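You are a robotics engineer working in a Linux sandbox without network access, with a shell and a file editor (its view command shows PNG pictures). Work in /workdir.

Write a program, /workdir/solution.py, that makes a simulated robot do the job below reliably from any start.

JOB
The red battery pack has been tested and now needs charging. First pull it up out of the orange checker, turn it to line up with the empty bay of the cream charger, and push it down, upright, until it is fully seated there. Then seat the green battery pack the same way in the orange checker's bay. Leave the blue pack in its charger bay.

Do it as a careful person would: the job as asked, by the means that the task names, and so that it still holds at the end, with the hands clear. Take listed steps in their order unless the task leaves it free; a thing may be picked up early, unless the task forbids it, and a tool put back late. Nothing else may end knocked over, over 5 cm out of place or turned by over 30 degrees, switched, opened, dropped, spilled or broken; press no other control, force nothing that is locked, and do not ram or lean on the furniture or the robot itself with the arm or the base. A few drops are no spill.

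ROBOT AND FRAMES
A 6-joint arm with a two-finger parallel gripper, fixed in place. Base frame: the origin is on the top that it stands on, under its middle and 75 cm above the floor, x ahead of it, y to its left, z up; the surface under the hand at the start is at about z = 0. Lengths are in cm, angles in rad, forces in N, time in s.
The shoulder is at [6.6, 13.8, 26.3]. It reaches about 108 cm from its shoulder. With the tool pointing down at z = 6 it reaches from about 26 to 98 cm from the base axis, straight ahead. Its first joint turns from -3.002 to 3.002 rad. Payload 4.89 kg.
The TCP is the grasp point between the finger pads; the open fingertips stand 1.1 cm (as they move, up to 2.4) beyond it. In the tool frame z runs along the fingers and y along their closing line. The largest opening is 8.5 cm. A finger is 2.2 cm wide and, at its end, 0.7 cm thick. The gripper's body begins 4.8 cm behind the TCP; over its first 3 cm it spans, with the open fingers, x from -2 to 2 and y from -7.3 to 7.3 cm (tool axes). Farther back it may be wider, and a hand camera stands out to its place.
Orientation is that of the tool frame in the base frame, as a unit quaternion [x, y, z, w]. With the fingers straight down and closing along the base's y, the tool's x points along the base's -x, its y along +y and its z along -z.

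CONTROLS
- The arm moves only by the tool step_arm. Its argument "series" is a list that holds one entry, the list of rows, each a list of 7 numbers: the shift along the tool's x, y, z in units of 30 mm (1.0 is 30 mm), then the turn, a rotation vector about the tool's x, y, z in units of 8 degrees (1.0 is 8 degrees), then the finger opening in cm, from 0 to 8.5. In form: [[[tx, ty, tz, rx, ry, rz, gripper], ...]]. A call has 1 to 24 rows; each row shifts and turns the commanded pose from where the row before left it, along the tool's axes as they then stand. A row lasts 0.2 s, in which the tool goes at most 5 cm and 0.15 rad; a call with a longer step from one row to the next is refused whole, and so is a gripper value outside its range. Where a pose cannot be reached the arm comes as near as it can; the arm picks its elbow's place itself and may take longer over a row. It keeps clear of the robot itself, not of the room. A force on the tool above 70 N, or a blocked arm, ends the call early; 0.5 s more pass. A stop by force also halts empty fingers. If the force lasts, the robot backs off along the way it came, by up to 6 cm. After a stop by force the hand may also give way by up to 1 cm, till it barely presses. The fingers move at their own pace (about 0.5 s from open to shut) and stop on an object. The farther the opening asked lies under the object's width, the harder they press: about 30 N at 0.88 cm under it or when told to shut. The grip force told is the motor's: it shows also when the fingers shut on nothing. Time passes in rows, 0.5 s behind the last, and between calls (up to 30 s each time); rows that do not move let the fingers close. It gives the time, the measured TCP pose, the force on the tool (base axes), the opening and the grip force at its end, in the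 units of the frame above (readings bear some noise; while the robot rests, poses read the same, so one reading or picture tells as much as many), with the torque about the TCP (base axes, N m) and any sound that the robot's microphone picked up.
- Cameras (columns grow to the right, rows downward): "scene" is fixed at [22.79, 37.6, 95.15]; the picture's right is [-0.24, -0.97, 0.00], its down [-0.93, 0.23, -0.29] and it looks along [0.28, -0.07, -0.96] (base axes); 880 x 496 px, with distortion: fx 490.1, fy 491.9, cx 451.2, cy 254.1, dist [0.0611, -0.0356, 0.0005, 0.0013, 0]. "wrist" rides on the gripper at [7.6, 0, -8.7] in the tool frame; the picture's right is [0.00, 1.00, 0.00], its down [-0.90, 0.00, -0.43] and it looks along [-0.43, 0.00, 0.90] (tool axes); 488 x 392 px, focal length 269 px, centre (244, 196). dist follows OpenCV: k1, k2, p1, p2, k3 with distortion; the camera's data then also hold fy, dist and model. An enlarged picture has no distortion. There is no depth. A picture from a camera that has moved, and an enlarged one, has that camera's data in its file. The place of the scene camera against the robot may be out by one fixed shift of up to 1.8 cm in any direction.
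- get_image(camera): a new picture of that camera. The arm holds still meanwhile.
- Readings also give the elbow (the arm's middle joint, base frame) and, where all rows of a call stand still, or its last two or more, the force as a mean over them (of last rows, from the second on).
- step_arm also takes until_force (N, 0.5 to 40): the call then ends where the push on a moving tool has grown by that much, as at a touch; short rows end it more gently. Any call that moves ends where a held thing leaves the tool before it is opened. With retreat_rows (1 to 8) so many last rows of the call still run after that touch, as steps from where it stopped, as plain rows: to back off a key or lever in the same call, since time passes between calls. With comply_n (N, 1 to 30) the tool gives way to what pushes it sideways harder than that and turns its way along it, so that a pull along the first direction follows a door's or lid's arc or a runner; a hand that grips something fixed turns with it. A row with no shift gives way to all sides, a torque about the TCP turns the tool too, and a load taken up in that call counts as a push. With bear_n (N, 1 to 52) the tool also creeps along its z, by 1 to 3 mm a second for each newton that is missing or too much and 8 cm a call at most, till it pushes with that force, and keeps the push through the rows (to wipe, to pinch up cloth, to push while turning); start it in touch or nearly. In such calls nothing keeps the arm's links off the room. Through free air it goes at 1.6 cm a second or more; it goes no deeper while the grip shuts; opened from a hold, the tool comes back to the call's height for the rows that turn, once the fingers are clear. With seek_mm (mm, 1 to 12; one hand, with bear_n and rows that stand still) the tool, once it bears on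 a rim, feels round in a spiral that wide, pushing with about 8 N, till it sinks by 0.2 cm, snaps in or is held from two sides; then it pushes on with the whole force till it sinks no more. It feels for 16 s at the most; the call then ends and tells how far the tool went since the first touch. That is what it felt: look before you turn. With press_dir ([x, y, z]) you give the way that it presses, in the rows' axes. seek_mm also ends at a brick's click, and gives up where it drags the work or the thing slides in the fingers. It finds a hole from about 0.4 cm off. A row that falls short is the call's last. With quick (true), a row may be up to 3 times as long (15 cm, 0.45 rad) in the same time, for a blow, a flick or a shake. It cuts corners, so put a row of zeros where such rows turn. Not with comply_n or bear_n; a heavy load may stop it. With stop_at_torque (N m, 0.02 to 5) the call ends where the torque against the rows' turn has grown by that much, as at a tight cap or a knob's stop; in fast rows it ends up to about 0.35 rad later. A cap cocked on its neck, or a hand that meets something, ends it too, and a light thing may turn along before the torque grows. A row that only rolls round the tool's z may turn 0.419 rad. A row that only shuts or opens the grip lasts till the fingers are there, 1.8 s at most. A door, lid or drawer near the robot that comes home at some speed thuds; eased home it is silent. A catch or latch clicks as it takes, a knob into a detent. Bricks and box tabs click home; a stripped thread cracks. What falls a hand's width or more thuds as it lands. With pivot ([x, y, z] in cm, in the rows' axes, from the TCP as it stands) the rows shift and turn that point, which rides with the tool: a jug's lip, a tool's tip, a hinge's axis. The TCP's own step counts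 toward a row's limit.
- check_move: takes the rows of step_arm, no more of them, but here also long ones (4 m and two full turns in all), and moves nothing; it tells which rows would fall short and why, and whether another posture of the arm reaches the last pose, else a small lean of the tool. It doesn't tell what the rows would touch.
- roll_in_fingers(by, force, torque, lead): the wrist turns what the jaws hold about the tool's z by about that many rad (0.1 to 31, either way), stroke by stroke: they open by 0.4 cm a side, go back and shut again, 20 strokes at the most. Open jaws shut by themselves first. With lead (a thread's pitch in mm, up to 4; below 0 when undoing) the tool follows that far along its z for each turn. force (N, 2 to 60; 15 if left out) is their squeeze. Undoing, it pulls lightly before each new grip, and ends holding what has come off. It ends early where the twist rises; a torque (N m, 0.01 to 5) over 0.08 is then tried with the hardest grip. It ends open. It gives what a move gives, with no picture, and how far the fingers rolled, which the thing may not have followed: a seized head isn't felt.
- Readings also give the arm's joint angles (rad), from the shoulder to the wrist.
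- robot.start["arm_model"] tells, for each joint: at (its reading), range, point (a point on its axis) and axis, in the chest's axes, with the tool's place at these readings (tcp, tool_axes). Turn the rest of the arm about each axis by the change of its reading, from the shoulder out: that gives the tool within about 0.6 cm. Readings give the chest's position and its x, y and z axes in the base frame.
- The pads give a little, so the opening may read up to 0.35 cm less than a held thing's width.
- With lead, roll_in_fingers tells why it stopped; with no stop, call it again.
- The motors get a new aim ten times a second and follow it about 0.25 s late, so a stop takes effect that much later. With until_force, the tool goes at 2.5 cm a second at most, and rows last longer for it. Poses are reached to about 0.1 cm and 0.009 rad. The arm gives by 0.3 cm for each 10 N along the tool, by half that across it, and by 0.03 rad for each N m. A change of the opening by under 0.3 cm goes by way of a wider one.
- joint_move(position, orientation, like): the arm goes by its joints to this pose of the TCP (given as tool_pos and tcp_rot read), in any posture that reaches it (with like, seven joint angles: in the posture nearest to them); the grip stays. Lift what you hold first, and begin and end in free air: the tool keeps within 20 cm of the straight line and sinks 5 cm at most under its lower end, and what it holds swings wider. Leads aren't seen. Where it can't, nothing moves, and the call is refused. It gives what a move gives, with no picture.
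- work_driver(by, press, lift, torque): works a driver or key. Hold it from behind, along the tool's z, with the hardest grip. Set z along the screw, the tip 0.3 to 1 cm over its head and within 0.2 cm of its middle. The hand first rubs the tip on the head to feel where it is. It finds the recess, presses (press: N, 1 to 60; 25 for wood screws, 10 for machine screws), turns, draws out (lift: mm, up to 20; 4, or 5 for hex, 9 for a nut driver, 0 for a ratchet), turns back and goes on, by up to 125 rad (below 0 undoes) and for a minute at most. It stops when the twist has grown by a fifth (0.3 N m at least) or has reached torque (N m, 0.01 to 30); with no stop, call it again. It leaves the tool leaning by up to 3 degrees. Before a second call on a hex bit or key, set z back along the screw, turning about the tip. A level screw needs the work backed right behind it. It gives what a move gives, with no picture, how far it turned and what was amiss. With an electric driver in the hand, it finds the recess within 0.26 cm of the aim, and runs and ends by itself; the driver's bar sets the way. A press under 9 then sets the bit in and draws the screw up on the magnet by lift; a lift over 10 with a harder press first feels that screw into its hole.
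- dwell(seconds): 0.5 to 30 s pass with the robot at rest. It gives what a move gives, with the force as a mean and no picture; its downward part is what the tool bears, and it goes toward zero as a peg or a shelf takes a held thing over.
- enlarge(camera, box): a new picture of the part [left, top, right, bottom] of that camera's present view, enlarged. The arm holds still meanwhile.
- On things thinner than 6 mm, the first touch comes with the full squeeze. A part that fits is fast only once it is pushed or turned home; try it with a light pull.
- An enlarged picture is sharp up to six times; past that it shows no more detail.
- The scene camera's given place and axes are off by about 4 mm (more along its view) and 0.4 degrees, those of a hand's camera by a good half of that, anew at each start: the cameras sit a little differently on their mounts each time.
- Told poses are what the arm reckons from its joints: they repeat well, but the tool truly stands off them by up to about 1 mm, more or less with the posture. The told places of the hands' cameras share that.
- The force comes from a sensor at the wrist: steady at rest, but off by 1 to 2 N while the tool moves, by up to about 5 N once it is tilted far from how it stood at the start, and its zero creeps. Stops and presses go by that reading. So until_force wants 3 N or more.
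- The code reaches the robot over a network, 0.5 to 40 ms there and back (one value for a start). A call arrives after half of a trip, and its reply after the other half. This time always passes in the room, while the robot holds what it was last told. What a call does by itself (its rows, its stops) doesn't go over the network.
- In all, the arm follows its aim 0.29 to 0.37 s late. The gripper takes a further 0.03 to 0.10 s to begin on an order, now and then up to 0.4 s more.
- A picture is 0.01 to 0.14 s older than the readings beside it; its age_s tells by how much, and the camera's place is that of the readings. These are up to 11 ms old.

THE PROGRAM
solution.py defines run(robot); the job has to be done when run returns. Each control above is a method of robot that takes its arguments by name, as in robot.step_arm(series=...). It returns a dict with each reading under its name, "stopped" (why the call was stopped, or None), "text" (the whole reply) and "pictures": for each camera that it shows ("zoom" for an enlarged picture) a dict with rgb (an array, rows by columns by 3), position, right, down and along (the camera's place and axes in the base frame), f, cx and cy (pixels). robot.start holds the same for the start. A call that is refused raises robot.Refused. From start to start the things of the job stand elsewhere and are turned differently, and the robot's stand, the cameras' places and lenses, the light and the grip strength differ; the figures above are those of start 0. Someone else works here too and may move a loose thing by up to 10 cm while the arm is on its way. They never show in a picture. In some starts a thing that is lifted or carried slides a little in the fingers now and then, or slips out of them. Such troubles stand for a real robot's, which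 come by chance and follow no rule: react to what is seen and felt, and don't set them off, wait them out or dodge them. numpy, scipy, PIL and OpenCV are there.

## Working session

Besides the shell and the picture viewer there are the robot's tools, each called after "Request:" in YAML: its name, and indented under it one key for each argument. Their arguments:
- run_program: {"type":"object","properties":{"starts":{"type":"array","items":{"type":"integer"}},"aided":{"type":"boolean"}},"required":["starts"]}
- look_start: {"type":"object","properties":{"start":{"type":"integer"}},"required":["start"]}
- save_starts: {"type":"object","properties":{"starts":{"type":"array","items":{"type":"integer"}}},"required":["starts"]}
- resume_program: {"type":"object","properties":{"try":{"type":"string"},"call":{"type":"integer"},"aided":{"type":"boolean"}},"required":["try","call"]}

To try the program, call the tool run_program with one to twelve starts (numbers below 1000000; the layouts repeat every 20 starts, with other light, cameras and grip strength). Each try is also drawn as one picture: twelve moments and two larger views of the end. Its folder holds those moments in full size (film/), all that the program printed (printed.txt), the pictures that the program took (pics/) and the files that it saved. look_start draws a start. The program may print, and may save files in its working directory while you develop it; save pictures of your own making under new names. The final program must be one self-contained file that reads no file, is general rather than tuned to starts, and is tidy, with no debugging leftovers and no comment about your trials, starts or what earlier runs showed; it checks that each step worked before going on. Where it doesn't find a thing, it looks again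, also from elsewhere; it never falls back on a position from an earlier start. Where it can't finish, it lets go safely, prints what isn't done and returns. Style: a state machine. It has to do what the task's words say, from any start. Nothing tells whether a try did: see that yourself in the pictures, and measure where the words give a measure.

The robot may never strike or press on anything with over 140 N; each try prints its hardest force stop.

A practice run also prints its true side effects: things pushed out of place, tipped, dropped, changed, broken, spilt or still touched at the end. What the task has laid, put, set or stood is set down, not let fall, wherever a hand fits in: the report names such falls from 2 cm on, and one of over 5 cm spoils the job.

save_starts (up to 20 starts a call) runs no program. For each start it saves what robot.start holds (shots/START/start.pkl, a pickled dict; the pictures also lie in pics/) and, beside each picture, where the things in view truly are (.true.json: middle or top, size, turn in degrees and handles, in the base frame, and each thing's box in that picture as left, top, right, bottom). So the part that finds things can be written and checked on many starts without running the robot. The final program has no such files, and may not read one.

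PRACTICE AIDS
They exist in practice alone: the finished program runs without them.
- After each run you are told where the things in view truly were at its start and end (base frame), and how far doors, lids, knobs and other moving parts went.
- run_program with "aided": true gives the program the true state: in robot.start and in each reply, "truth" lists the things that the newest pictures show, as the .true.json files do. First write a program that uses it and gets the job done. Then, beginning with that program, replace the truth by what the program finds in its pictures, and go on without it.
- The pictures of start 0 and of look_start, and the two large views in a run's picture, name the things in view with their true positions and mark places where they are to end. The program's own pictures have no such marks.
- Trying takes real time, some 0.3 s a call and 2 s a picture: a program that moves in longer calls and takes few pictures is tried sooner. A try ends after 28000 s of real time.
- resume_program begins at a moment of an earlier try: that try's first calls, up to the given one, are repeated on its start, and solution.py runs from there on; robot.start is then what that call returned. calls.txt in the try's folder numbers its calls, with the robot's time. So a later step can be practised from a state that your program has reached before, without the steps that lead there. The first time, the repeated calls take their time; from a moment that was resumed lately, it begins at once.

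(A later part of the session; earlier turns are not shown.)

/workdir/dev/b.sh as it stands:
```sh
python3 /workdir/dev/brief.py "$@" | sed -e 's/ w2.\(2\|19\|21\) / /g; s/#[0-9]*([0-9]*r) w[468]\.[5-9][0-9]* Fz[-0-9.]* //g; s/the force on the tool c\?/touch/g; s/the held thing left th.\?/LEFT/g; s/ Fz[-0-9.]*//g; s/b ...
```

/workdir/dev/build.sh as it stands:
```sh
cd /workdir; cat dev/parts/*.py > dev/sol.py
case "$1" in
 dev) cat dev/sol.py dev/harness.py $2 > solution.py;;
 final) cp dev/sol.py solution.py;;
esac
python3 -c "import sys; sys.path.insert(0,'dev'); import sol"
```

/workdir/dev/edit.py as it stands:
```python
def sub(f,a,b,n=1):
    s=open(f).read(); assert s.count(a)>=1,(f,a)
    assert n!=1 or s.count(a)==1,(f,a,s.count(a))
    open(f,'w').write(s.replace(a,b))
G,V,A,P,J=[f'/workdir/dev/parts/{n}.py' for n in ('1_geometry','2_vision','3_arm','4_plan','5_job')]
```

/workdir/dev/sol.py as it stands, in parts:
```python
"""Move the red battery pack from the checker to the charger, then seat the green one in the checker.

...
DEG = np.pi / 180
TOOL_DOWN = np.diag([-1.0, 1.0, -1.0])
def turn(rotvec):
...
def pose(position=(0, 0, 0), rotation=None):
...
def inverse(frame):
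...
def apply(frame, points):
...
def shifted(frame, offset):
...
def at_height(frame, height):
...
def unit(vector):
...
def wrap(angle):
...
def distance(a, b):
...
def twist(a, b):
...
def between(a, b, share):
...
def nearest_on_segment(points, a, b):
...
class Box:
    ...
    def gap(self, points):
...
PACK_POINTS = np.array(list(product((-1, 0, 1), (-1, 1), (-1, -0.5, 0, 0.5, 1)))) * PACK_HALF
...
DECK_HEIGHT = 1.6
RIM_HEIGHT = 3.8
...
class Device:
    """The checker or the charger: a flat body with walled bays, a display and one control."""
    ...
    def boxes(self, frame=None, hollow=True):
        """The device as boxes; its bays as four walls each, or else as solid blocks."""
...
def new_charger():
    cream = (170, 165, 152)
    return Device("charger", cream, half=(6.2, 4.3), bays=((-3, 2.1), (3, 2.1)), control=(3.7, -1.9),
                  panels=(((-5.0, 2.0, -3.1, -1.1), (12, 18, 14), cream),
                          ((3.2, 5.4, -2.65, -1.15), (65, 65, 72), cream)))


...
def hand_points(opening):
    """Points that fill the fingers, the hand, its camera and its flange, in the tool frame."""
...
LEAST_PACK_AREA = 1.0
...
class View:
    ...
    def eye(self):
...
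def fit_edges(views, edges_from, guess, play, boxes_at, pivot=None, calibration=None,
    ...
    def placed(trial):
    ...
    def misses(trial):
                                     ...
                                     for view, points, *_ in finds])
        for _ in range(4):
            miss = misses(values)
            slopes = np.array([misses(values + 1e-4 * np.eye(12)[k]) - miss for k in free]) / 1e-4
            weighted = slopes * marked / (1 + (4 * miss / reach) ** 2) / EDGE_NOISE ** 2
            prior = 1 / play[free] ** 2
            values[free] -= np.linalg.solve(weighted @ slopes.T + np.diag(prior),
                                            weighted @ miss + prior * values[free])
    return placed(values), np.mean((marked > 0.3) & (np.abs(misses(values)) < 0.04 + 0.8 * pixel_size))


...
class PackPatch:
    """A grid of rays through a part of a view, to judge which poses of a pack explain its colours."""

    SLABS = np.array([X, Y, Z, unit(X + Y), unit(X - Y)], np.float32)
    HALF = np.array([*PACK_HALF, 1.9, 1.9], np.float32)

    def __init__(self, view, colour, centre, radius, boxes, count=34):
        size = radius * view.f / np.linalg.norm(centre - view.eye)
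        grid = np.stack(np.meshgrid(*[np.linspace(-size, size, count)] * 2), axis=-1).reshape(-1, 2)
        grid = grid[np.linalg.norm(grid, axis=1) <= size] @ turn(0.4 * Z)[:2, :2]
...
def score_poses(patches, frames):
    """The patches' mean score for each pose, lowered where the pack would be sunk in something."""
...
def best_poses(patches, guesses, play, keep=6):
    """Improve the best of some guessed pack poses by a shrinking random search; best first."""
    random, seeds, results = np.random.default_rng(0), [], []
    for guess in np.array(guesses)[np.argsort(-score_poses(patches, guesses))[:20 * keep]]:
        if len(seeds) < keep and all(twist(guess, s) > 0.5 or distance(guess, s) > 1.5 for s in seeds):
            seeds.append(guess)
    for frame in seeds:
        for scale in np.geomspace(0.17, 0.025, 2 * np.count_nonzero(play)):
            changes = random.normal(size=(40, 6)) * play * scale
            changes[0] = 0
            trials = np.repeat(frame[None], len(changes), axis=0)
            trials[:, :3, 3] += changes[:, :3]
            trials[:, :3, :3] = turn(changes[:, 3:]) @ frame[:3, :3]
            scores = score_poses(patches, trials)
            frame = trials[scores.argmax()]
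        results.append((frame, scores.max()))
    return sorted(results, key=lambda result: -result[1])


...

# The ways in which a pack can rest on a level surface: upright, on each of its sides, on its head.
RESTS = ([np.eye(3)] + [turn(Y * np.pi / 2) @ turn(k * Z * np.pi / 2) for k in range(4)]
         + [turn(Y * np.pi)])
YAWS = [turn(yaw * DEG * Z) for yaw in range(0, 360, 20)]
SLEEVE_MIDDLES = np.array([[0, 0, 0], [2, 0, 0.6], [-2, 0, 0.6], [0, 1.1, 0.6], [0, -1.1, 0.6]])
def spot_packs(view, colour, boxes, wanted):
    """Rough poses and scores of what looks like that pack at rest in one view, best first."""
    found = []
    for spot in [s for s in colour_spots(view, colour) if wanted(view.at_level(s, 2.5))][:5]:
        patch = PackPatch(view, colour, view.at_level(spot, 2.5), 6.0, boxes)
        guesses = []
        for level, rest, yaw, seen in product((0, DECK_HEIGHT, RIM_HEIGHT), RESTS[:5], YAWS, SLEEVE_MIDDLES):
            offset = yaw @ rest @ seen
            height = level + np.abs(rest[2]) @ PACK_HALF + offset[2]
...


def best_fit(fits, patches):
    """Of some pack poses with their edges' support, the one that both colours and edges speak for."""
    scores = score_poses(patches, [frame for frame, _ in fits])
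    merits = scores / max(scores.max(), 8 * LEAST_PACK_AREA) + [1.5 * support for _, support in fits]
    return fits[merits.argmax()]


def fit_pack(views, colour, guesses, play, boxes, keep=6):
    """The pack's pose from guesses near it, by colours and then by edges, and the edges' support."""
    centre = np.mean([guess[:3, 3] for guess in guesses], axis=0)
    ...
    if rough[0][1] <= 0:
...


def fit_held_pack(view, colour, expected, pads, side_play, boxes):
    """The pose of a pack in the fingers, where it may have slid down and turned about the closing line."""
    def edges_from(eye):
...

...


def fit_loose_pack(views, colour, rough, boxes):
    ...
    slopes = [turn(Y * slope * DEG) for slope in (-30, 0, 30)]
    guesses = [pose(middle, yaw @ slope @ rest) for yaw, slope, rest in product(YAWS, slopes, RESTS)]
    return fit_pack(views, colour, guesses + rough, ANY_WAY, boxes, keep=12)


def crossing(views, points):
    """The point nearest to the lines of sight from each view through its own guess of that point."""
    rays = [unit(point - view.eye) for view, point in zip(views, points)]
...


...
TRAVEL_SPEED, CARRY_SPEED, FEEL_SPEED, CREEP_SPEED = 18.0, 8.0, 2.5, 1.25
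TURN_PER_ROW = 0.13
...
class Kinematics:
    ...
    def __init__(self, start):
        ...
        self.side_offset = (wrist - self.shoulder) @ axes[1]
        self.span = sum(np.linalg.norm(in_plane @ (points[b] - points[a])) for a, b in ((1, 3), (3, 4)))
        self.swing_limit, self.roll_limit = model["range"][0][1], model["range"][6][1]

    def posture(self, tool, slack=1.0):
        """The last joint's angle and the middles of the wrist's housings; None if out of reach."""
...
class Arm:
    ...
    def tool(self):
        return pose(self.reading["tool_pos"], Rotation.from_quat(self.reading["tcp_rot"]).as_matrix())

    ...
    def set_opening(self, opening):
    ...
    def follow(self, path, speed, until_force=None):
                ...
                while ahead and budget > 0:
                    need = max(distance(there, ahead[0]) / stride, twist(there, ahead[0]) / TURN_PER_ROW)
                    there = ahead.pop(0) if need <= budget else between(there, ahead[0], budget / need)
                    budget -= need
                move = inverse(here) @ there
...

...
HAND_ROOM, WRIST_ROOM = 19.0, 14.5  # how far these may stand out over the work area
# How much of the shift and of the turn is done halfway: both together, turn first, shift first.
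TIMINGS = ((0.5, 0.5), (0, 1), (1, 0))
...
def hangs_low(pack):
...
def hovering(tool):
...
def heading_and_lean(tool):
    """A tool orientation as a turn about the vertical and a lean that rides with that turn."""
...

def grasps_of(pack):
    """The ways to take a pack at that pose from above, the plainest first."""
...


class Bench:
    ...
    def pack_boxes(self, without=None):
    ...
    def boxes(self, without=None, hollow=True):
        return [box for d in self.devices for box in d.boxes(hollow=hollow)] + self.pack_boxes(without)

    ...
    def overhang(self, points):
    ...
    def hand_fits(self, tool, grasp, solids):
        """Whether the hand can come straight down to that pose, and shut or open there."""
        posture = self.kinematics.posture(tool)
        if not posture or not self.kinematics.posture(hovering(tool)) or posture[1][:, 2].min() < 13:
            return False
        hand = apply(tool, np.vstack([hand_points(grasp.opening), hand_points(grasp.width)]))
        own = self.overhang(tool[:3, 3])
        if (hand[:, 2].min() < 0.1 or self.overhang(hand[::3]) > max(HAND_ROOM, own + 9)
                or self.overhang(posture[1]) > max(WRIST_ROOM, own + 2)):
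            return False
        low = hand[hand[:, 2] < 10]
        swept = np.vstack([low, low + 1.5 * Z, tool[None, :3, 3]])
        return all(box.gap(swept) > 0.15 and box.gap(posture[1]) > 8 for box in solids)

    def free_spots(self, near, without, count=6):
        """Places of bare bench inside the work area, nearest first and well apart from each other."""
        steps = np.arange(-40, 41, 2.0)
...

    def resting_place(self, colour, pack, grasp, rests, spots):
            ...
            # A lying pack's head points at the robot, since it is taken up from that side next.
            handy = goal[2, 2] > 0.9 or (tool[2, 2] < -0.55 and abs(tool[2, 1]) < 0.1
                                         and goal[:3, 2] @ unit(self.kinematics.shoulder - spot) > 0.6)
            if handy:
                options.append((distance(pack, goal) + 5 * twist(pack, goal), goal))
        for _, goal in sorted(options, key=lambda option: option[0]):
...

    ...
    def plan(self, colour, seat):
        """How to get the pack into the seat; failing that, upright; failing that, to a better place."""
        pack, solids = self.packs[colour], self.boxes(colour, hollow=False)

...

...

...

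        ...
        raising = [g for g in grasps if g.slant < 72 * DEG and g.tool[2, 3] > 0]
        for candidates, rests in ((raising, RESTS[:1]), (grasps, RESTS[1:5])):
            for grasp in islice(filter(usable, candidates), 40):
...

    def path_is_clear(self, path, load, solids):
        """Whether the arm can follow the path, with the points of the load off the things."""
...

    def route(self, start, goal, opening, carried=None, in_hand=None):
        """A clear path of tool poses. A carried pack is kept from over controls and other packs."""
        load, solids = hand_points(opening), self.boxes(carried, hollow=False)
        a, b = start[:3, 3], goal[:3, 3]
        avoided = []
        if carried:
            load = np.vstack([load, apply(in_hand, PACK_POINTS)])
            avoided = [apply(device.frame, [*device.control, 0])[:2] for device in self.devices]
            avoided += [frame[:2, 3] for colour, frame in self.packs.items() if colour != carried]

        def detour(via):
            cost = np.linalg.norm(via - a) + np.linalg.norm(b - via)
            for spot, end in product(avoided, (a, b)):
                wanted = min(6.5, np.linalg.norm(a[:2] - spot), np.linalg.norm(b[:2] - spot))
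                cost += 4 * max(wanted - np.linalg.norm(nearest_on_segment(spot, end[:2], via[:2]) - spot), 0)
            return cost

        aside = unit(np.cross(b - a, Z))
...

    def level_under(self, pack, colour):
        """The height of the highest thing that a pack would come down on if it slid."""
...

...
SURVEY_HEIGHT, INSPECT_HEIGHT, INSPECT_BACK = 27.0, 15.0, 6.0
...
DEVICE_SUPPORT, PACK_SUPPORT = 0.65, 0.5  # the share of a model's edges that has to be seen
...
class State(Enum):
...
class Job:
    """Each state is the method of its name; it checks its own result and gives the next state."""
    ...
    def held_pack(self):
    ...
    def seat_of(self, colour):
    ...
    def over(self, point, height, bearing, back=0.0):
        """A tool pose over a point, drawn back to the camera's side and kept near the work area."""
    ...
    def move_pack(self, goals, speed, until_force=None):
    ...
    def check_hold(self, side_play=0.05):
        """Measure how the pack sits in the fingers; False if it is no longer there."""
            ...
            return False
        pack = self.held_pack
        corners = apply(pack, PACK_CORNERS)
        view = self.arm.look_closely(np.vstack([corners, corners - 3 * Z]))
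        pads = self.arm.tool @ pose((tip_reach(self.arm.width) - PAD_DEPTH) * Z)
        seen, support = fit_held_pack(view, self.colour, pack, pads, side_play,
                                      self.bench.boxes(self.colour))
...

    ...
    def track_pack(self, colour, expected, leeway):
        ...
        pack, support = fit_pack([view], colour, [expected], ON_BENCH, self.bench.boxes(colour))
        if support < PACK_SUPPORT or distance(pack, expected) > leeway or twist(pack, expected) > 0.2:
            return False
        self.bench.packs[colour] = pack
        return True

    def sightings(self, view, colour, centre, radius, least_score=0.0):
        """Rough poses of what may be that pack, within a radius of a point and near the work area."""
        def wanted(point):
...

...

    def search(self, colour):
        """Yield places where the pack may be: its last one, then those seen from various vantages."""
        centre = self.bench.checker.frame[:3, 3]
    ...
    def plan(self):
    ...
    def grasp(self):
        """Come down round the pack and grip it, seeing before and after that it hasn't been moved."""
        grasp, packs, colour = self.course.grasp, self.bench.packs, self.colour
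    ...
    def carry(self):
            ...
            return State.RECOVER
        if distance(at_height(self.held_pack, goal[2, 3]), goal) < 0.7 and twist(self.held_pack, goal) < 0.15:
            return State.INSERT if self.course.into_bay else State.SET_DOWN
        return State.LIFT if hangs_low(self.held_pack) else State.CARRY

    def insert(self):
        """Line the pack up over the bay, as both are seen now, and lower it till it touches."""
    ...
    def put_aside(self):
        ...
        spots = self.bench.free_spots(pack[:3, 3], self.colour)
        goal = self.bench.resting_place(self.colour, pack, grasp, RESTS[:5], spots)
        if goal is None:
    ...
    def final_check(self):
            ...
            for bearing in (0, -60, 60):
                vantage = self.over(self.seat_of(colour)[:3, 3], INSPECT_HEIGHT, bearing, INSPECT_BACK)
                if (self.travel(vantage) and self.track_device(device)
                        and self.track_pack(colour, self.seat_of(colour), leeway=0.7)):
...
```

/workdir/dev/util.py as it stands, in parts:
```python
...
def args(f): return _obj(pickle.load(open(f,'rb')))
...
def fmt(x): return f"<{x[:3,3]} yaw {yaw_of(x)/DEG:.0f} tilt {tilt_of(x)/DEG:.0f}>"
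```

```bash
cd /workdir && cp -r dev/parts dev/parts_v010 && cat > dev/e_tidy.py <<'E'
import sys; sys.path.insert(0,'/workdir/dev')
from edit import *
sub(G,'"""Move the red battery pack from the checker to the charger, then seat the green one in the checker.',
      '"""Move the red battery pack from the checker into the charger, then the green one into the checker.')
sub(G,'''    return Device("charger", cream, half=(6.2, 4.3), bays=((-3, 2.1), (3, 2.1)), control=(3.7, -1.9),
                  panels=''','''    return Device("charger", cream, half=(6.2, 4.3), bays=((-3, 2.1), (3, 2.1)),
                  control=(3.7, -1.9),
                  panels=''')
sub(V,'''    return placed(values), np.mean((marked > 0.3) & (np.abs(misses(values)) < 0.04 + 0.8 * pixel_size))''',
'''    confirmed = (marked > 0.3) & (np.abs(misses(values)) < 0.04 + 0.8 * pixel_size)
    return placed(values), confirmed.mean()''')
sub(V,'"""A grid of rays through a part of a view, to judge which poses of a pack explain its colours."""',
      '"""A grid of rays through part of a view, to judge which pack poses explain its colours."""')
sub(V,'''        if len(seeds) < keep and all(twist(guess, s) > 0.5 or distance(guess, s) > 1.5 for s in seeds):
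''','''        is_new = all(twist(guess, seed) > 0.5 or distance(guess, seed) > 1.5 for seed in seeds)
        if is_new and len(seeds) < keep:
''')
sub(V,'''        for level, rest, yaw, seen in product((0, DECK_HEIGHT, RIM_HEIGHT), RESTS[:5], YAWS, SLEEVE_MIDDLES):''',
'''        for level, rest, yaw, seen in product(LEVELS, UPRIGHT + LYING, YAWS, SLEEVE_MIDDLES):''')
sub(V,'''# The ways in which a pack can rest on a level surface: upright, on each of its sides, on its head.
RESTS = ([np.eye(3)] + [turn(Y * np.pi / 2) @ turn(k * Z * np.pi / 2) for k in range(4)]
         + [turn(Y * np.pi)])
''','''# The ways in which a pack can rest on a level surface, and the heights of such surfaces.
UPRIGHT = [np.eye(3)]
LYING = [turn(Y * np.pi / 2) @ turn(k * Z * np.pi / 2) for k in range(4)]
UPENDED = [turn(Y * np.pi)]
LEVELS = (0, DECK_HEIGHT, RIM_HEIGHT)
''')
sub(V,'''"""Of some pack poses with their edges' support, the one that both colours and edges speak for."""''',
      '''"""Of some pack poses with their edges' support, the one that colours and edges speak for."""''')
sub(V,'''    scores = score_poses(patches, [frame for frame, _ in fits])
    merits = scores / max(scores.max(), 8 * LEAST_PACK_AREA) + [1.5 * support for _, support in fits]
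''','''    frames, supports = zip(*fits)
    scores = score_poses(patches, frames)
    merits = scores / max(scores.max(), 8 * LEAST_PACK_AREA) + 1.5 * np.array(supports)
''')
sub(V,'''"""The pack's pose from guesses near it, by colours and then by edges, and the edges' support."""''',
      '''"""The pack's pose from guesses near it, by colours and then by edges, and its support."""''')
sub(V,'''"""The pose of a pack in the fingers, where it may have slid down and turned about the closing line."""''',
      '''"""The pose of a held pack, which may have slid down and turned about the closing line."""''')
sub(V,'''    guesses = [pose(middle, yaw @ slope @ rest) for yaw, slope, rest in product(YAWS, slopes, RESTS)]''',
'''    guesses = [pose(middle, yaw @ slope @ rest)
               for yaw, slope, rest in product(YAWS, slopes, UPRIGHT + LYING + UPENDED)]''')
sub(V,'"""The point nearest to the lines of sight from each view through its own guess of that point."""',
      '"""The point nearest to the lines of sight from each view through its own guess of it."""')
sub(A,'''        self.span = sum(np.linalg.norm(in_plane @ (points[b] - points[a])) for a, b in ((1, 3), (3, 4)))''',
'''        self.span = np.linalg.norm((points[[3, 4]] - points[[1, 3]]) @ in_plane, axis=1).sum()''')
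sub(A,'''        return pose(self.reading["tool_pos"], Rotation.from_quat(self.reading["tcp_rot"]).as_matrix())''',
'''        rotation = Rotation.from_quat(self.reading["tcp_rot"]).as_matrix()
        return pose(self.reading["tool_pos"], rotation)''')
sub(A,'''                    need = max(distance(there, ahead[0]) / stride, twist(there, ahead[0]) / TURN_PER_ROW)
                    there = ahead.pop(0) if need <= budget else between(there, ahead[0], budget / need)
''','''                    aim = ahead[0]
                    need = max(distance(there, aim) / stride, twist(there, aim) / TURN_PER_ROW)
                    there = ahead.pop(0) if need <= budget else between(there, aim, budget / need)
''')
sub(P,'''        return [box for d in self.devices for box in d.boxes(hollow=hollow)] + self.pack_boxes(without)''',
'''        boxes = [box for device in self.devices for box in device.boxes(hollow=hollow)]
        return boxes + self.pack_boxes(without)''')
sub(P,'''        if not posture or not self.kinematics.posture(hovering(tool)) or posture[1][:, 2].min() < 13:
            return False
        hand = apply(tool, np.vstack([hand_points(grasp.opening), hand_points(grasp.width)]))
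        own = self.overhang(tool[:3, 3])
        if (hand[:, 2].min() < 0.1 or self.overhang(hand[::3]) > max(HAND_ROOM, own + 9)
                or self.overhang(posture[1]) > max(WRIST_ROOM, own + 2)):
            return False
''','''        if not posture or not self.kinematics.posture(hovering(tool)):
            return False
        _, wrist = posture
        hand = apply(tool, np.vstack([hand_points(grasp.opening), hand_points(grasp.width)]))
        own = self.overhang(tool[:3, 3])
        if (hand[:, 2].min() < 0.1 or self.overhang(hand[::3]) > max(HAND_ROOM, own + 9)
                or wrist[:, 2].min() < 13 or self.overhang(wrist) > max(WRIST_ROOM, own + 2)):
            return False
''')
sub(P,'box.gap(posture[1]) > 8','box.gap(wrist) > 8')
sub(P,'"""Places of bare bench inside the work area, nearest first and well apart from each other."""',
      '"""Places of bare bench inside the work area, nearest first and well apart."""')
sub(P,'''            handy = goal[2, 2] > 0.9 or (tool[2, 2] < -0.55 and abs(tool[2, 1]) < 0.1
                                         and goal[:3, 2] @ unit(self.kinematics.shoulder - spot) > 0.6)
            if handy:
''','''            head_first = goal[:3, 2] @ unit(self.kinematics.shoulder - spot) > 0.6
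            if goal[2, 2] > 0.9 or (head_first and tool[2, 2] < -0.55 and abs(tool[2, 1]) < 0.1):
''')
sub(P,'"""How to get the pack into the seat; failing that, upright; failing that, to a better place."""',
      '"""How to get the pack into the seat; or else upright; or else to a better place."""')
sub(P,'((raising, RESTS[:1]), (grasps, RESTS[1:5]))','((raising, UPRIGHT), (grasps, LYING))')
sub(J,'grasp, RESTS[:5], spots)','grasp, UPRIGHT + LYING, spots)')
s=open(P).read()
i=s.index('    def route(self'); j=s.index('    def level_under')
s=s[:i]+'''    def route(self, start, goal, opening, carried=None, in_hand=None):
        """A clear path of tool poses. A carried pack is kept from over controls and other packs."""
        load, solids, avoided = hand_points(opening), self.boxes(carried, hollow=False), []
        if carried:
            load = np.vstack([load, apply(in_hand, PACK_POINTS)])
            avoided += [apply(device.frame, [*device.control, 0]) for device in self.devices]
            avoided += [frame[:3, 3] for colour, frame in self.packs.items() if colour != carried]
        vias = via_points(start[:3, 3], goal[:3, 3], avoided)
        short = wrap(heading_and_lean(goal)[0] - heading_and_lean(start)[0])
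        spins = (short, short - np.copysign(2 * np.pi, short))
        for rise, via, spin, timing in product((0, 3, 6), vias[:4], spins, TIMINGS):
            path = [shifted(tool, rise * Z) for tool in sweep(start, goal, via, spin, timing)]
            if self.path_is_clear([start, *path, goal], load, solids):
                return path + [goal]
        return None

'''+s[j:]
s=s.replace('''def grasps_of(pack):''','''def via_points(start, goal, avoided):
    """Points to go by from start to goal; first those of short ways that keep off some spots."""
    def detour(via):
        cost = np.linalg.norm(via - start) + np.linalg.norm(goal - via)
        for spot, end in product(avoided, (start, goal)):
            wanted = min(BERTH, *(np.linalg.norm((point - spot)[:2]) for point in (start, goal)))
            passing = nearest_on_segment(spot[:2], end[:2], via[:2])
            cost += 4 * max(wanted - np.linalg.norm(passing - spot[:2]), 0)
        return cost

    aside = unit(np.cross(goal - start, Z))
    return sorted((start + share * (goal - start) + offset * aside
                   for offset, share in product((0, -3, 3, -6, 6, -9, 9), (0.5, 0.15, 0.85))),
                  key=detour)


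def sweep(start, goal, via, spin, timing):
    """Tool poses from start to goal by way of a point, turning by spin about the vertical."""
    (heading, lean), (_, end_lean) = heading_and_lean(start), heading_and_lean(goal)
    corners = np.array([start[:3, 3], via, goal[:3, 3]])
    first, second = np.linalg.norm(np.diff(corners, axis=0), axis=1) + 1e-6
    count = int(max((first + second) / 2, 10 * abs(spin), 10 * np.linalg.norm(end_lean - lean))) + 2
    count = min(count, 60) if timing == TIMINGS[0] else min(2 * count, 90)
    path = []
    for share in np.linspace(0, 1, count):
        moved, turned = (np.interp(share, (0, 0.5, 1), (0, middle, 1)) for middle in timing)
        position = [np.interp(moved, (0, first / (first + second), 1), row) for row in corners.T]
        rotation = turn((heading + turned * spin) * Z) @ turn(lean + turned * (end_lean - lean))
        path.append(pose(position, rotation @ TOOL_DOWN))
    return path


def grasps_of(pack):''')
s=s.replace('''# How much of the shift''','''BERTH = 6.5  # how far a carried pack keeps from over controls and other packs, where it can
# How much of the shift''')
open(P,'w').write(s)
sub(J,'''        if support < PACK_SUPPORT or distance(pack, expected) > leeway or twist(pack, expected) > 0.2:
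            return False
''','''        has_moved = distance(pack, expected) > leeway or twist(pack, expected) > 0.2
        if support < PACK_SUPPORT or has_moved:
            return False
''')
sub(J,'"""Rough poses of what may be that pack, within a radius of a point and near the work area."""',
      '"""Rough poses of what may be that pack, round a point and near the work area."""')
sub(J,'"""Yield places where the pack may be: its last one, then those seen from various vantages."""',
      '"""Yield places where the pack may be: its last one, then those seen from elsewhere."""')
sub(J,'''"""Come down round the pack and grip it, seeing before and after that it hasn't been moved."""''',
      '''"""Come down round the pack, seeing before and after that it is in place, and grip it."""''')
sub(J,'''        if distance(at_height(self.held_pack, goal[2, 3]), goal) < 0.7 and twist(self.held_pack, goal) < 0.15:
            return State.INSERT if self.course.into_bay else State.SET_DOWN
        return State.LIFT if hangs_low(self.held_pack) else State.CARRY
''','''        pack = self.held_pack
        if distance(at_height(pack, goal[2, 3]), goal) < 0.7 and twist(pack, goal) < 0.15:
            return State.INSERT if self.course.into_bay else State.SET_DOWN
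        return State.LIFT if hangs_low(pack) else State.CARRY
''')
sub(J,'''                vantage = self.over(self.seat_of(colour)[:3, 3], INSPECT_HEIGHT, bearing, INSPECT_BACK)
''','''                bay = self.seat_of(colour)[:3, 3]
                vantage = self.over(bay, INSPECT_HEIGHT, bearing, INSPECT_BACK)
''')
E
python3 dev/e_tidy.py && sh dev/build.sh && awk 'length>100 {print FILENAME":"FNR": "$0}' dev/parts/*.py; grep -n RESTS dev/sol.py; ls dev; cat dev/brief.py; grep -n "plan #" runs/008_start1/log.txt
```

```text
a.png
b.png
b.sh
base.py
brief.py
build.sh
col.py
collect.py
e_tidy.py
edit.py
harness.py
m0.png
m1.png
m2.png
m3.png
m4.png
mont.py
ortho.py
parts
parts_v010
show.py
sol.py
t_dims.py
t_hand.py
t_held.py
t_scene.py
t_wrist.py
tab.py
util.py
x_nudge.py
import sys,re
# compact log: only what happens while grasping/holding
for run in sys.argv[1:]:
    print('==',run); st=''; out=[]
    for l in open(f'/workdir/runs/{run}/log.txt'):
        l=re.sub(r'\s+',' ',l.strip()).replace('[ ','[').replace(' ]',']')
        if re.fullmatch(r'[A-Z_]+',l): st=l; out.append('\n'+l[:5] if st in('FIND_PACK','LIFT','CARRY','INSERT') else '|'+l[:5]); continue
        if st in('FIND_DEVICES','CALIBRATE','MEASURE_CHARGER','FINAL_CHECK'): continue
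        m=re.match(r'step (\d+) (\d+) t ([\d.]+) (\[.*?\]) F (\[.*?\]) w ([\d.-]+) ([\d.-]+)(.*)',l)
        if m:
            if st in('LIFT','CARRY','INSERT','SET_DOWN') or m[8].strip(): out.append(f'#{m[1]}({m[2]}r) w{m[6]} Fz{eval(m[5])[2]}{m[8][11:42]}')
        elif l.startswith('TRUE'):
            t=eval(l[5:]); out.append('T'+' '.join(f'{p}{y:.0f}/{k}'.replace(' ','') for p,y,k in t if not(p[2]==5.2 and k==0)))
        elif l.startswith('plan'): out.append(l[5:-5].replace('plan ','').replace('yaw ','').replace(' tilt ','/'))
        elif l.startswith('fit_pack') or l.startswith('fit_held'):
            m=re.match(r'\w+ #(\d+) \(<(\[.*?\]) yaw (\S+) tilt (\S+)>, (\S+)\)',l); p=[round(float(x),1) for x in m[2][1:-1].split()]
            out.append(f'f{m[1]}{p}{m[3]}/{m[4]}:{m[5]}'.replace(' ',''))
    print(' '.join(out))
24:    plan #20 plan bay=True w=2.2 open=4.8 slant=0 at=[0.  0.  2.2] goal=<[28.28 82.04  5.2 ] yaw -90 tilt 0> 0.3s
71:    plan #54 plan bay=True w=2.2 open=4.8 slant=0 at=[0.  0.  2.2] goal=<[ 8.06 74.14  5.2 ] yaw -0 tilt 0> 0.3s
99:    plan #73 plan bay=False w=4.0 open=6.6 slant=70 at=[0.   1.68 1.36] goal=<[ 4.74 48.17  3.6 ] yaw 0 tilt 0> 0.1s
117:    plan #86 plan bay=False w=4.0 open=6.6 slant=70 at=[-0.    1.68  1.36] goal=<[ 3.25 45.03  3.6 ] yaw 0 tilt 0> 0.1s
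145:    plan #105 plan bay=True w=2.2 open=4.8 slant=0 at=[0.  0.  2.2] goal=<[ 8.06 74.14  5.2 ] yaw -0 tilt 0> 0.2s
167:    plan #121 plan bay=True w=2.2 open=4.8 slant=0 at=[0.  0.  2.2] goal=<[ 8.06 74.14  5.2 ] yaw -0 tilt 0> 0.2s
191:    plan #138 plan bay=True w=2.2 open=4.8 slant=0 at=[0.  0.  2.2] goal=<[ 8.06 74.14  5.2 ] yaw -0 tilt 0> 0.3s
216:    plan #155 plan bay=False w=2.2 open=4.8 slant=90 at=[1.2 0.  1. ] goal=<[ 4.62 51.09  2.  ] yaw 31 tilt 90> 0.2s
245:    plan #175 plan bay=False w=2.2 open=4.8 slant=90 at=[1.2 0.  1. ] goal=<[ 3.72 41.73  2.  ] yaw 31 tilt 90> 0.1s
278:    plan #198 plan bay=False w=2.2 open=4.8 slant=70 at=[1.13 0.   1.41] goal=<[ 7.97 38.1   3.6 ] yaw 60 tilt 0> 0.1s
306:    plan #217 plan bay=True w=2.2 open=4.8 slant=0 at=[0.  0.  2.2] goal=<[ 8.06 74.14  5.2 ] yaw -0 tilt 0> 0.1s
330:    plan #234 plan bay=True w=2.2 open=4.8 slant=0 at=[0.  0.  2.2] goal=<[ 8.06 74.14  5.2 ] yaw -0 tilt 0> 0.2s
```

```bash
cd /workdir && sh dev/b.sh 008_start1 | sed -n '8,80p' | cut -c1-420; ls runs/008_start1/*plan*
```

```text
LIFT #60(12r) T[3.4,44.7,7.0]-6/0 f61[3.4,44.7,7.0]-6/0:1.00 #62(5r) T[3.5,44.7,8.7]-6/0 f63[3.5,44.7,8.7]-6/0:0.97 
CARRY #64(20r) w0.0 row 12: LEFT|RECOV 
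FIND_ T[0.7,48.2,1.1]-4/90 f73[0.7,48.2,1.1]-5/90:0.99 |PLAN #73 bay=False w=4.0 open=6.6 slant=70 at=[0. 1.68 1.36] goal=<[4.74 48.17 3.6] 0/0> |GRASP f75[0.8,48.2,1.1]-4/90:0.99 T[-6.8,47.1,1.1]-4/90 f77[0.3,51.2,1.1]20/90:0.00 |RECOV 
FIND_ f86[-6.8,47.0,1.1]-4/90:0.99 |PLAN #86 bay=False w=4.0 open=6.6 slant=70 at=[-0. 1.68 1.36] goal=<[3.25 45.03 3.6] 0/0> |Gok 
LIFT #92(12r) w4.0 T[-6.8,47.1,6.1]-4/90 f93[-6.8,47.1,6.0]-4/90:0.95 
CARRY #94(14r) w4.0 T[3.3,45.0,8.6]0/1 f95[3.3,44.9,8.6]-0/0:0.92 |SET_D #96(24r) w4.0 row 23: touch 
FIND_ T[3.2,44.9,3.6]0/0 f105[3.2,44.9,3.6]1/0:0.98 |PLAN #105 BAY slant=0 at=[0. 0. 2.2] goal=<[8.06 74.14 5.2] -0/0> |Gok 
LIFT #112(11r) w0.0 row 11: LEFT|RECOV 
FIND_ T[3.4,44.9,3.6]0/0 f121[3.4,44.9,3.5]-0/0:0.99 |PLAN #121 BAY slant=0 at=[0. 0. 2.2] goal=<[8.06 74.14 5.2] -0/0> |Gok 
LIFT #127(12r) T[3.5,44.9,6.3]0/1 f128[3.4,44.9,6.3]0/0:0.98 |SET_D #129(18r) row 13: touch 
FIND_ T[3.4,44.9,3.6]0/0 f138[3.5,44.9,3.6]0/0:0.97 |PLAN #138 BAY slant=0 at=[0. 0. 2.2] goal=<[8.06 74.14 5.2] -0/0> |Gok 
LIFT #144(12r) T[3.4,44.9,8.6]0/0 f145[3.4,44.9,8.6]-0/0:1.00 
CARRY #146(20r) w0.0 row 7: LEFT |RECOV 
FIND_ T[-1.4,47.1,2.0]173/90 f155[-1.4,47.1,2.0]-96/90:0.95 |PLAN #155 bay=False w=2.2 open=4.8 slant=90 at=[1.2 0. 1.] goal=<[4.62 51.09 2.] 31/90> |Gok 
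LIFT #161(12r) T[-1.4,47.1,7.0]68/90 f162[-2.2,47.1,6.6]-8/77:0.45 #163(4r) T[-1.4,47.1,8.1]61/90 f164[-2.2,47.2,7.7]-8/77:0.44 
CARRY #165(11r) w0.0 row 8: LEFT |RECOV 
FIND_ T[-0.3,47.8,2.0]91/90 f175[-0.3,47.7,2.0]43/90:0.94 |PLAN #175 bay=False w=2.2 open=4.8 slant=90 at=[1.2 0. 1.] goal=<[3.72 41.73 2.] 31/90> |Gok 
LIFT #182(12r) T[-0.3,47.8,7.0]-80/90 f183[-1.3,47.8,6.6]2/72:0.64 #184(4r) T[-0.3,47.8,8.4]-58/90 f185[-1.3,47.7,8.1]2/71:0.50 
CARRY #186(10r) T[4.1,42.6,7.7]-121/109 f187[3.6,41.7,6.2]-124/91:0.78 |SET_D #188(24r) row 21: touch 
FIND_ T[4.0,42.1,2.0]60/90 f198[4.0,42.1,2.0]47/90:0.93 |PLAN #198 bay=False w=2.2 open=4.8 slant=70 at=[1.13 0. 1.41] goal=<[7.97 38.1 3.6] 60/0> |Gok 
LIFT #204(12r) T[4.0,42.1,7.1]-25/90 f205[4.0,42.0,7.0]-20/90:0.97 
CARRY #206(14r) T[7.9,37.9,8.4]60/4 f207[7.5,37.3,8.7]60/25:0.56 |SET_D #208(24r) row 24: touch 
FIND_ T[9.3,40.4,3.6]60/0 f217[9.3,40.4,3.6]60/0:0.99 |PLAN #217 BAY slant=0 at=[0. 0. 2.2] goal=<[8.06 74.14 5.2] -0/0> |Gok 
LIFT #223(12r) T[9.4,40.6,5.1]60/0 f224[9.3,40.4,5.3]60/1:0.75 |SET_D #225(14r) row 8: touch 
FIND_ T[9.4,40.6,3.6]60/0 f234[9.4,40.6,3.6]60/0:0.99 |PLAN #234 BAY slant=0 at=[0. 0. 2.2] goal=<[8.06 74.14 5.2] -0/0> |Gok 
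LIFT #240(12r) T[9.5,40.5,8.4]60/0 f241[9.5,40.5,8.4]60/0:0.98 
CARRY #242(23r) T[14.7,74.1,8.6]0/0 f243[14.7,74.1,8.6]0/0:0.97 
INSER #244(15r) T[8.1,74.2,8.6]0/0 f245[8.1,74.2,8.6]-1/0:0.97 #247(21r) row 17: touch T f248[8.0,74.2,5.3]0/0:0.88 |PRESS |CHECK T f259[8.1,74.2,5.2]0/0:0.87 |FINAL
runs/008_start1/020_plan.pkl
runs/008_start1/054_plan.pkl
runs/008_start1/073_plan.pkl
runs/008_start1/086_plan.pkl
runs/008_start1/105_plan.pkl
runs/008_start1/121_plan.pkl
runs/008_start1/138_plan.pkl
runs/008_start1/155_plan.pkl
runs/008_start1/175_plan.pkl
runs/008_start1/198_plan.pkl
runs/008_start1/217_plan.pkl
runs/008_start1/234_plan.pkl
```

```bash
cd /workdir && cat > dev/t_plan.py <<'E'
import sys; sys.path.insert(0,'/workdir/dev')
from util import *
b,col,seat=args('runs/008_start1/155_plan.pkl')
pack=b.packs[col]; print(pack)
p=b.plan(col,seat); print(p.grasp.width,p.grasp.slant/DEG,fmt(p.goal))
solids=b.boxes(col,hollow=False)
gs=grasps_of(pack); r=[g for g in gs if g.slant<72*DEG and g.tool[2,3]>0]
print(len(gs),len(r),sum(b.hand_fits(pack@g.tool,g,solids) for g in r))
for g in r[:4]:
    t=pack@g.tool; po=b.kinematics.posture(t)
    hand=apply(t,hand_points(g.opening))
    print(g.width,g.slant/DEG,t[:3,2],po and (po[0],b.overhang(po[1]),po[1][:,2].min()),b.overhang(hand),b.overhang(t[:3,3]),hand[:,2].min())
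E
python3 dev/t_plan.py
```

```text
[[-0.    0.12 -0.99 -1.38]
 [ 0.    0.99  0.12 47.09]
 [ 1.    0.   -0.    2.  ]
 [ 0.    0.    0.    1.  ]]
2.2 90.0 <[ 4.62 51.09  2.  ] yaw 31 tilt 90>
912 144 0
2.2 70.00000000000001 [ 0.34 -0.04 -0.94] (np.float64(1.7637462547075935), np.float64(17.734478174430162), np.float64(25.883610826638375)) 24.278620107679505 9.488164233951236 0.7611160324895536
2.2 70.00000000000001 [ 0.34 -0.04 -0.94] (np.float64(-1.3778463988821996), np.float64(17.734478174430162), np.float64(25.883610826638375)) 20.55091612427075 9.488164233951236 0.7611160324895536
2.2 65.00000000000003 [ 0.42 -0.05 -0.91] (np.float64(1.8149417780129917), np.float64(19.7743297228347), np.float64(25.035088278794543)) 25.05951504721834 9.584746064380788 0.7031062317029133
2.2 65.00000000000003 [ 0.42 -0.05 -0.91] (np.float64(-1.3266508755768016), np.float64(19.7743297228347), np.float64(25.035088278794543)) 21.932559326142854 9.584746064380788 0.7031062317029133
```

```bash
cd /workdir && cat > dev/x_drop.py <<'E'

# practice: let go of each pack once near a bay, to make awkward states for the recovery
_carry = Job.carry; _dropped = set()
def _drop_carry(self):
    rng = np.random.default_rng(int(abs(sum(self.robot.start['pictures']['scene']['position'])) * 1000) + len(_dropped) + _SALT)
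    seat = self.seat_of(self.colour)
    if self.colour not in _dropped and self.course.into_bay and distance(at_height(self.held_pack, seat[2, 3]), seat) < 5.5:
        _dropped.add(self.colour)
        share = rng.uniform(0.0, 0.85)
        self.move_pack([between(self.held_pack, at_height(seat, self.held_pack[2, 3]), share)], CARRY_SPEED)
        print('DROP', self.colour, (inverse(seat) @ self.held_pack)[:3, 3])
        self.arm.set_opening(3.2); self.arm.set_opening(0)
        if not self.check_hold(): return State.RECOVER
        return State.LIFT if hangs_low(self.held_pack) else State.CARRY
    return _carry(self)
Job.carry = _drop_carry
_SALT = 0
E
sh dev/build.sh dev dev/x_drop.py
```

```text
(no output)
```

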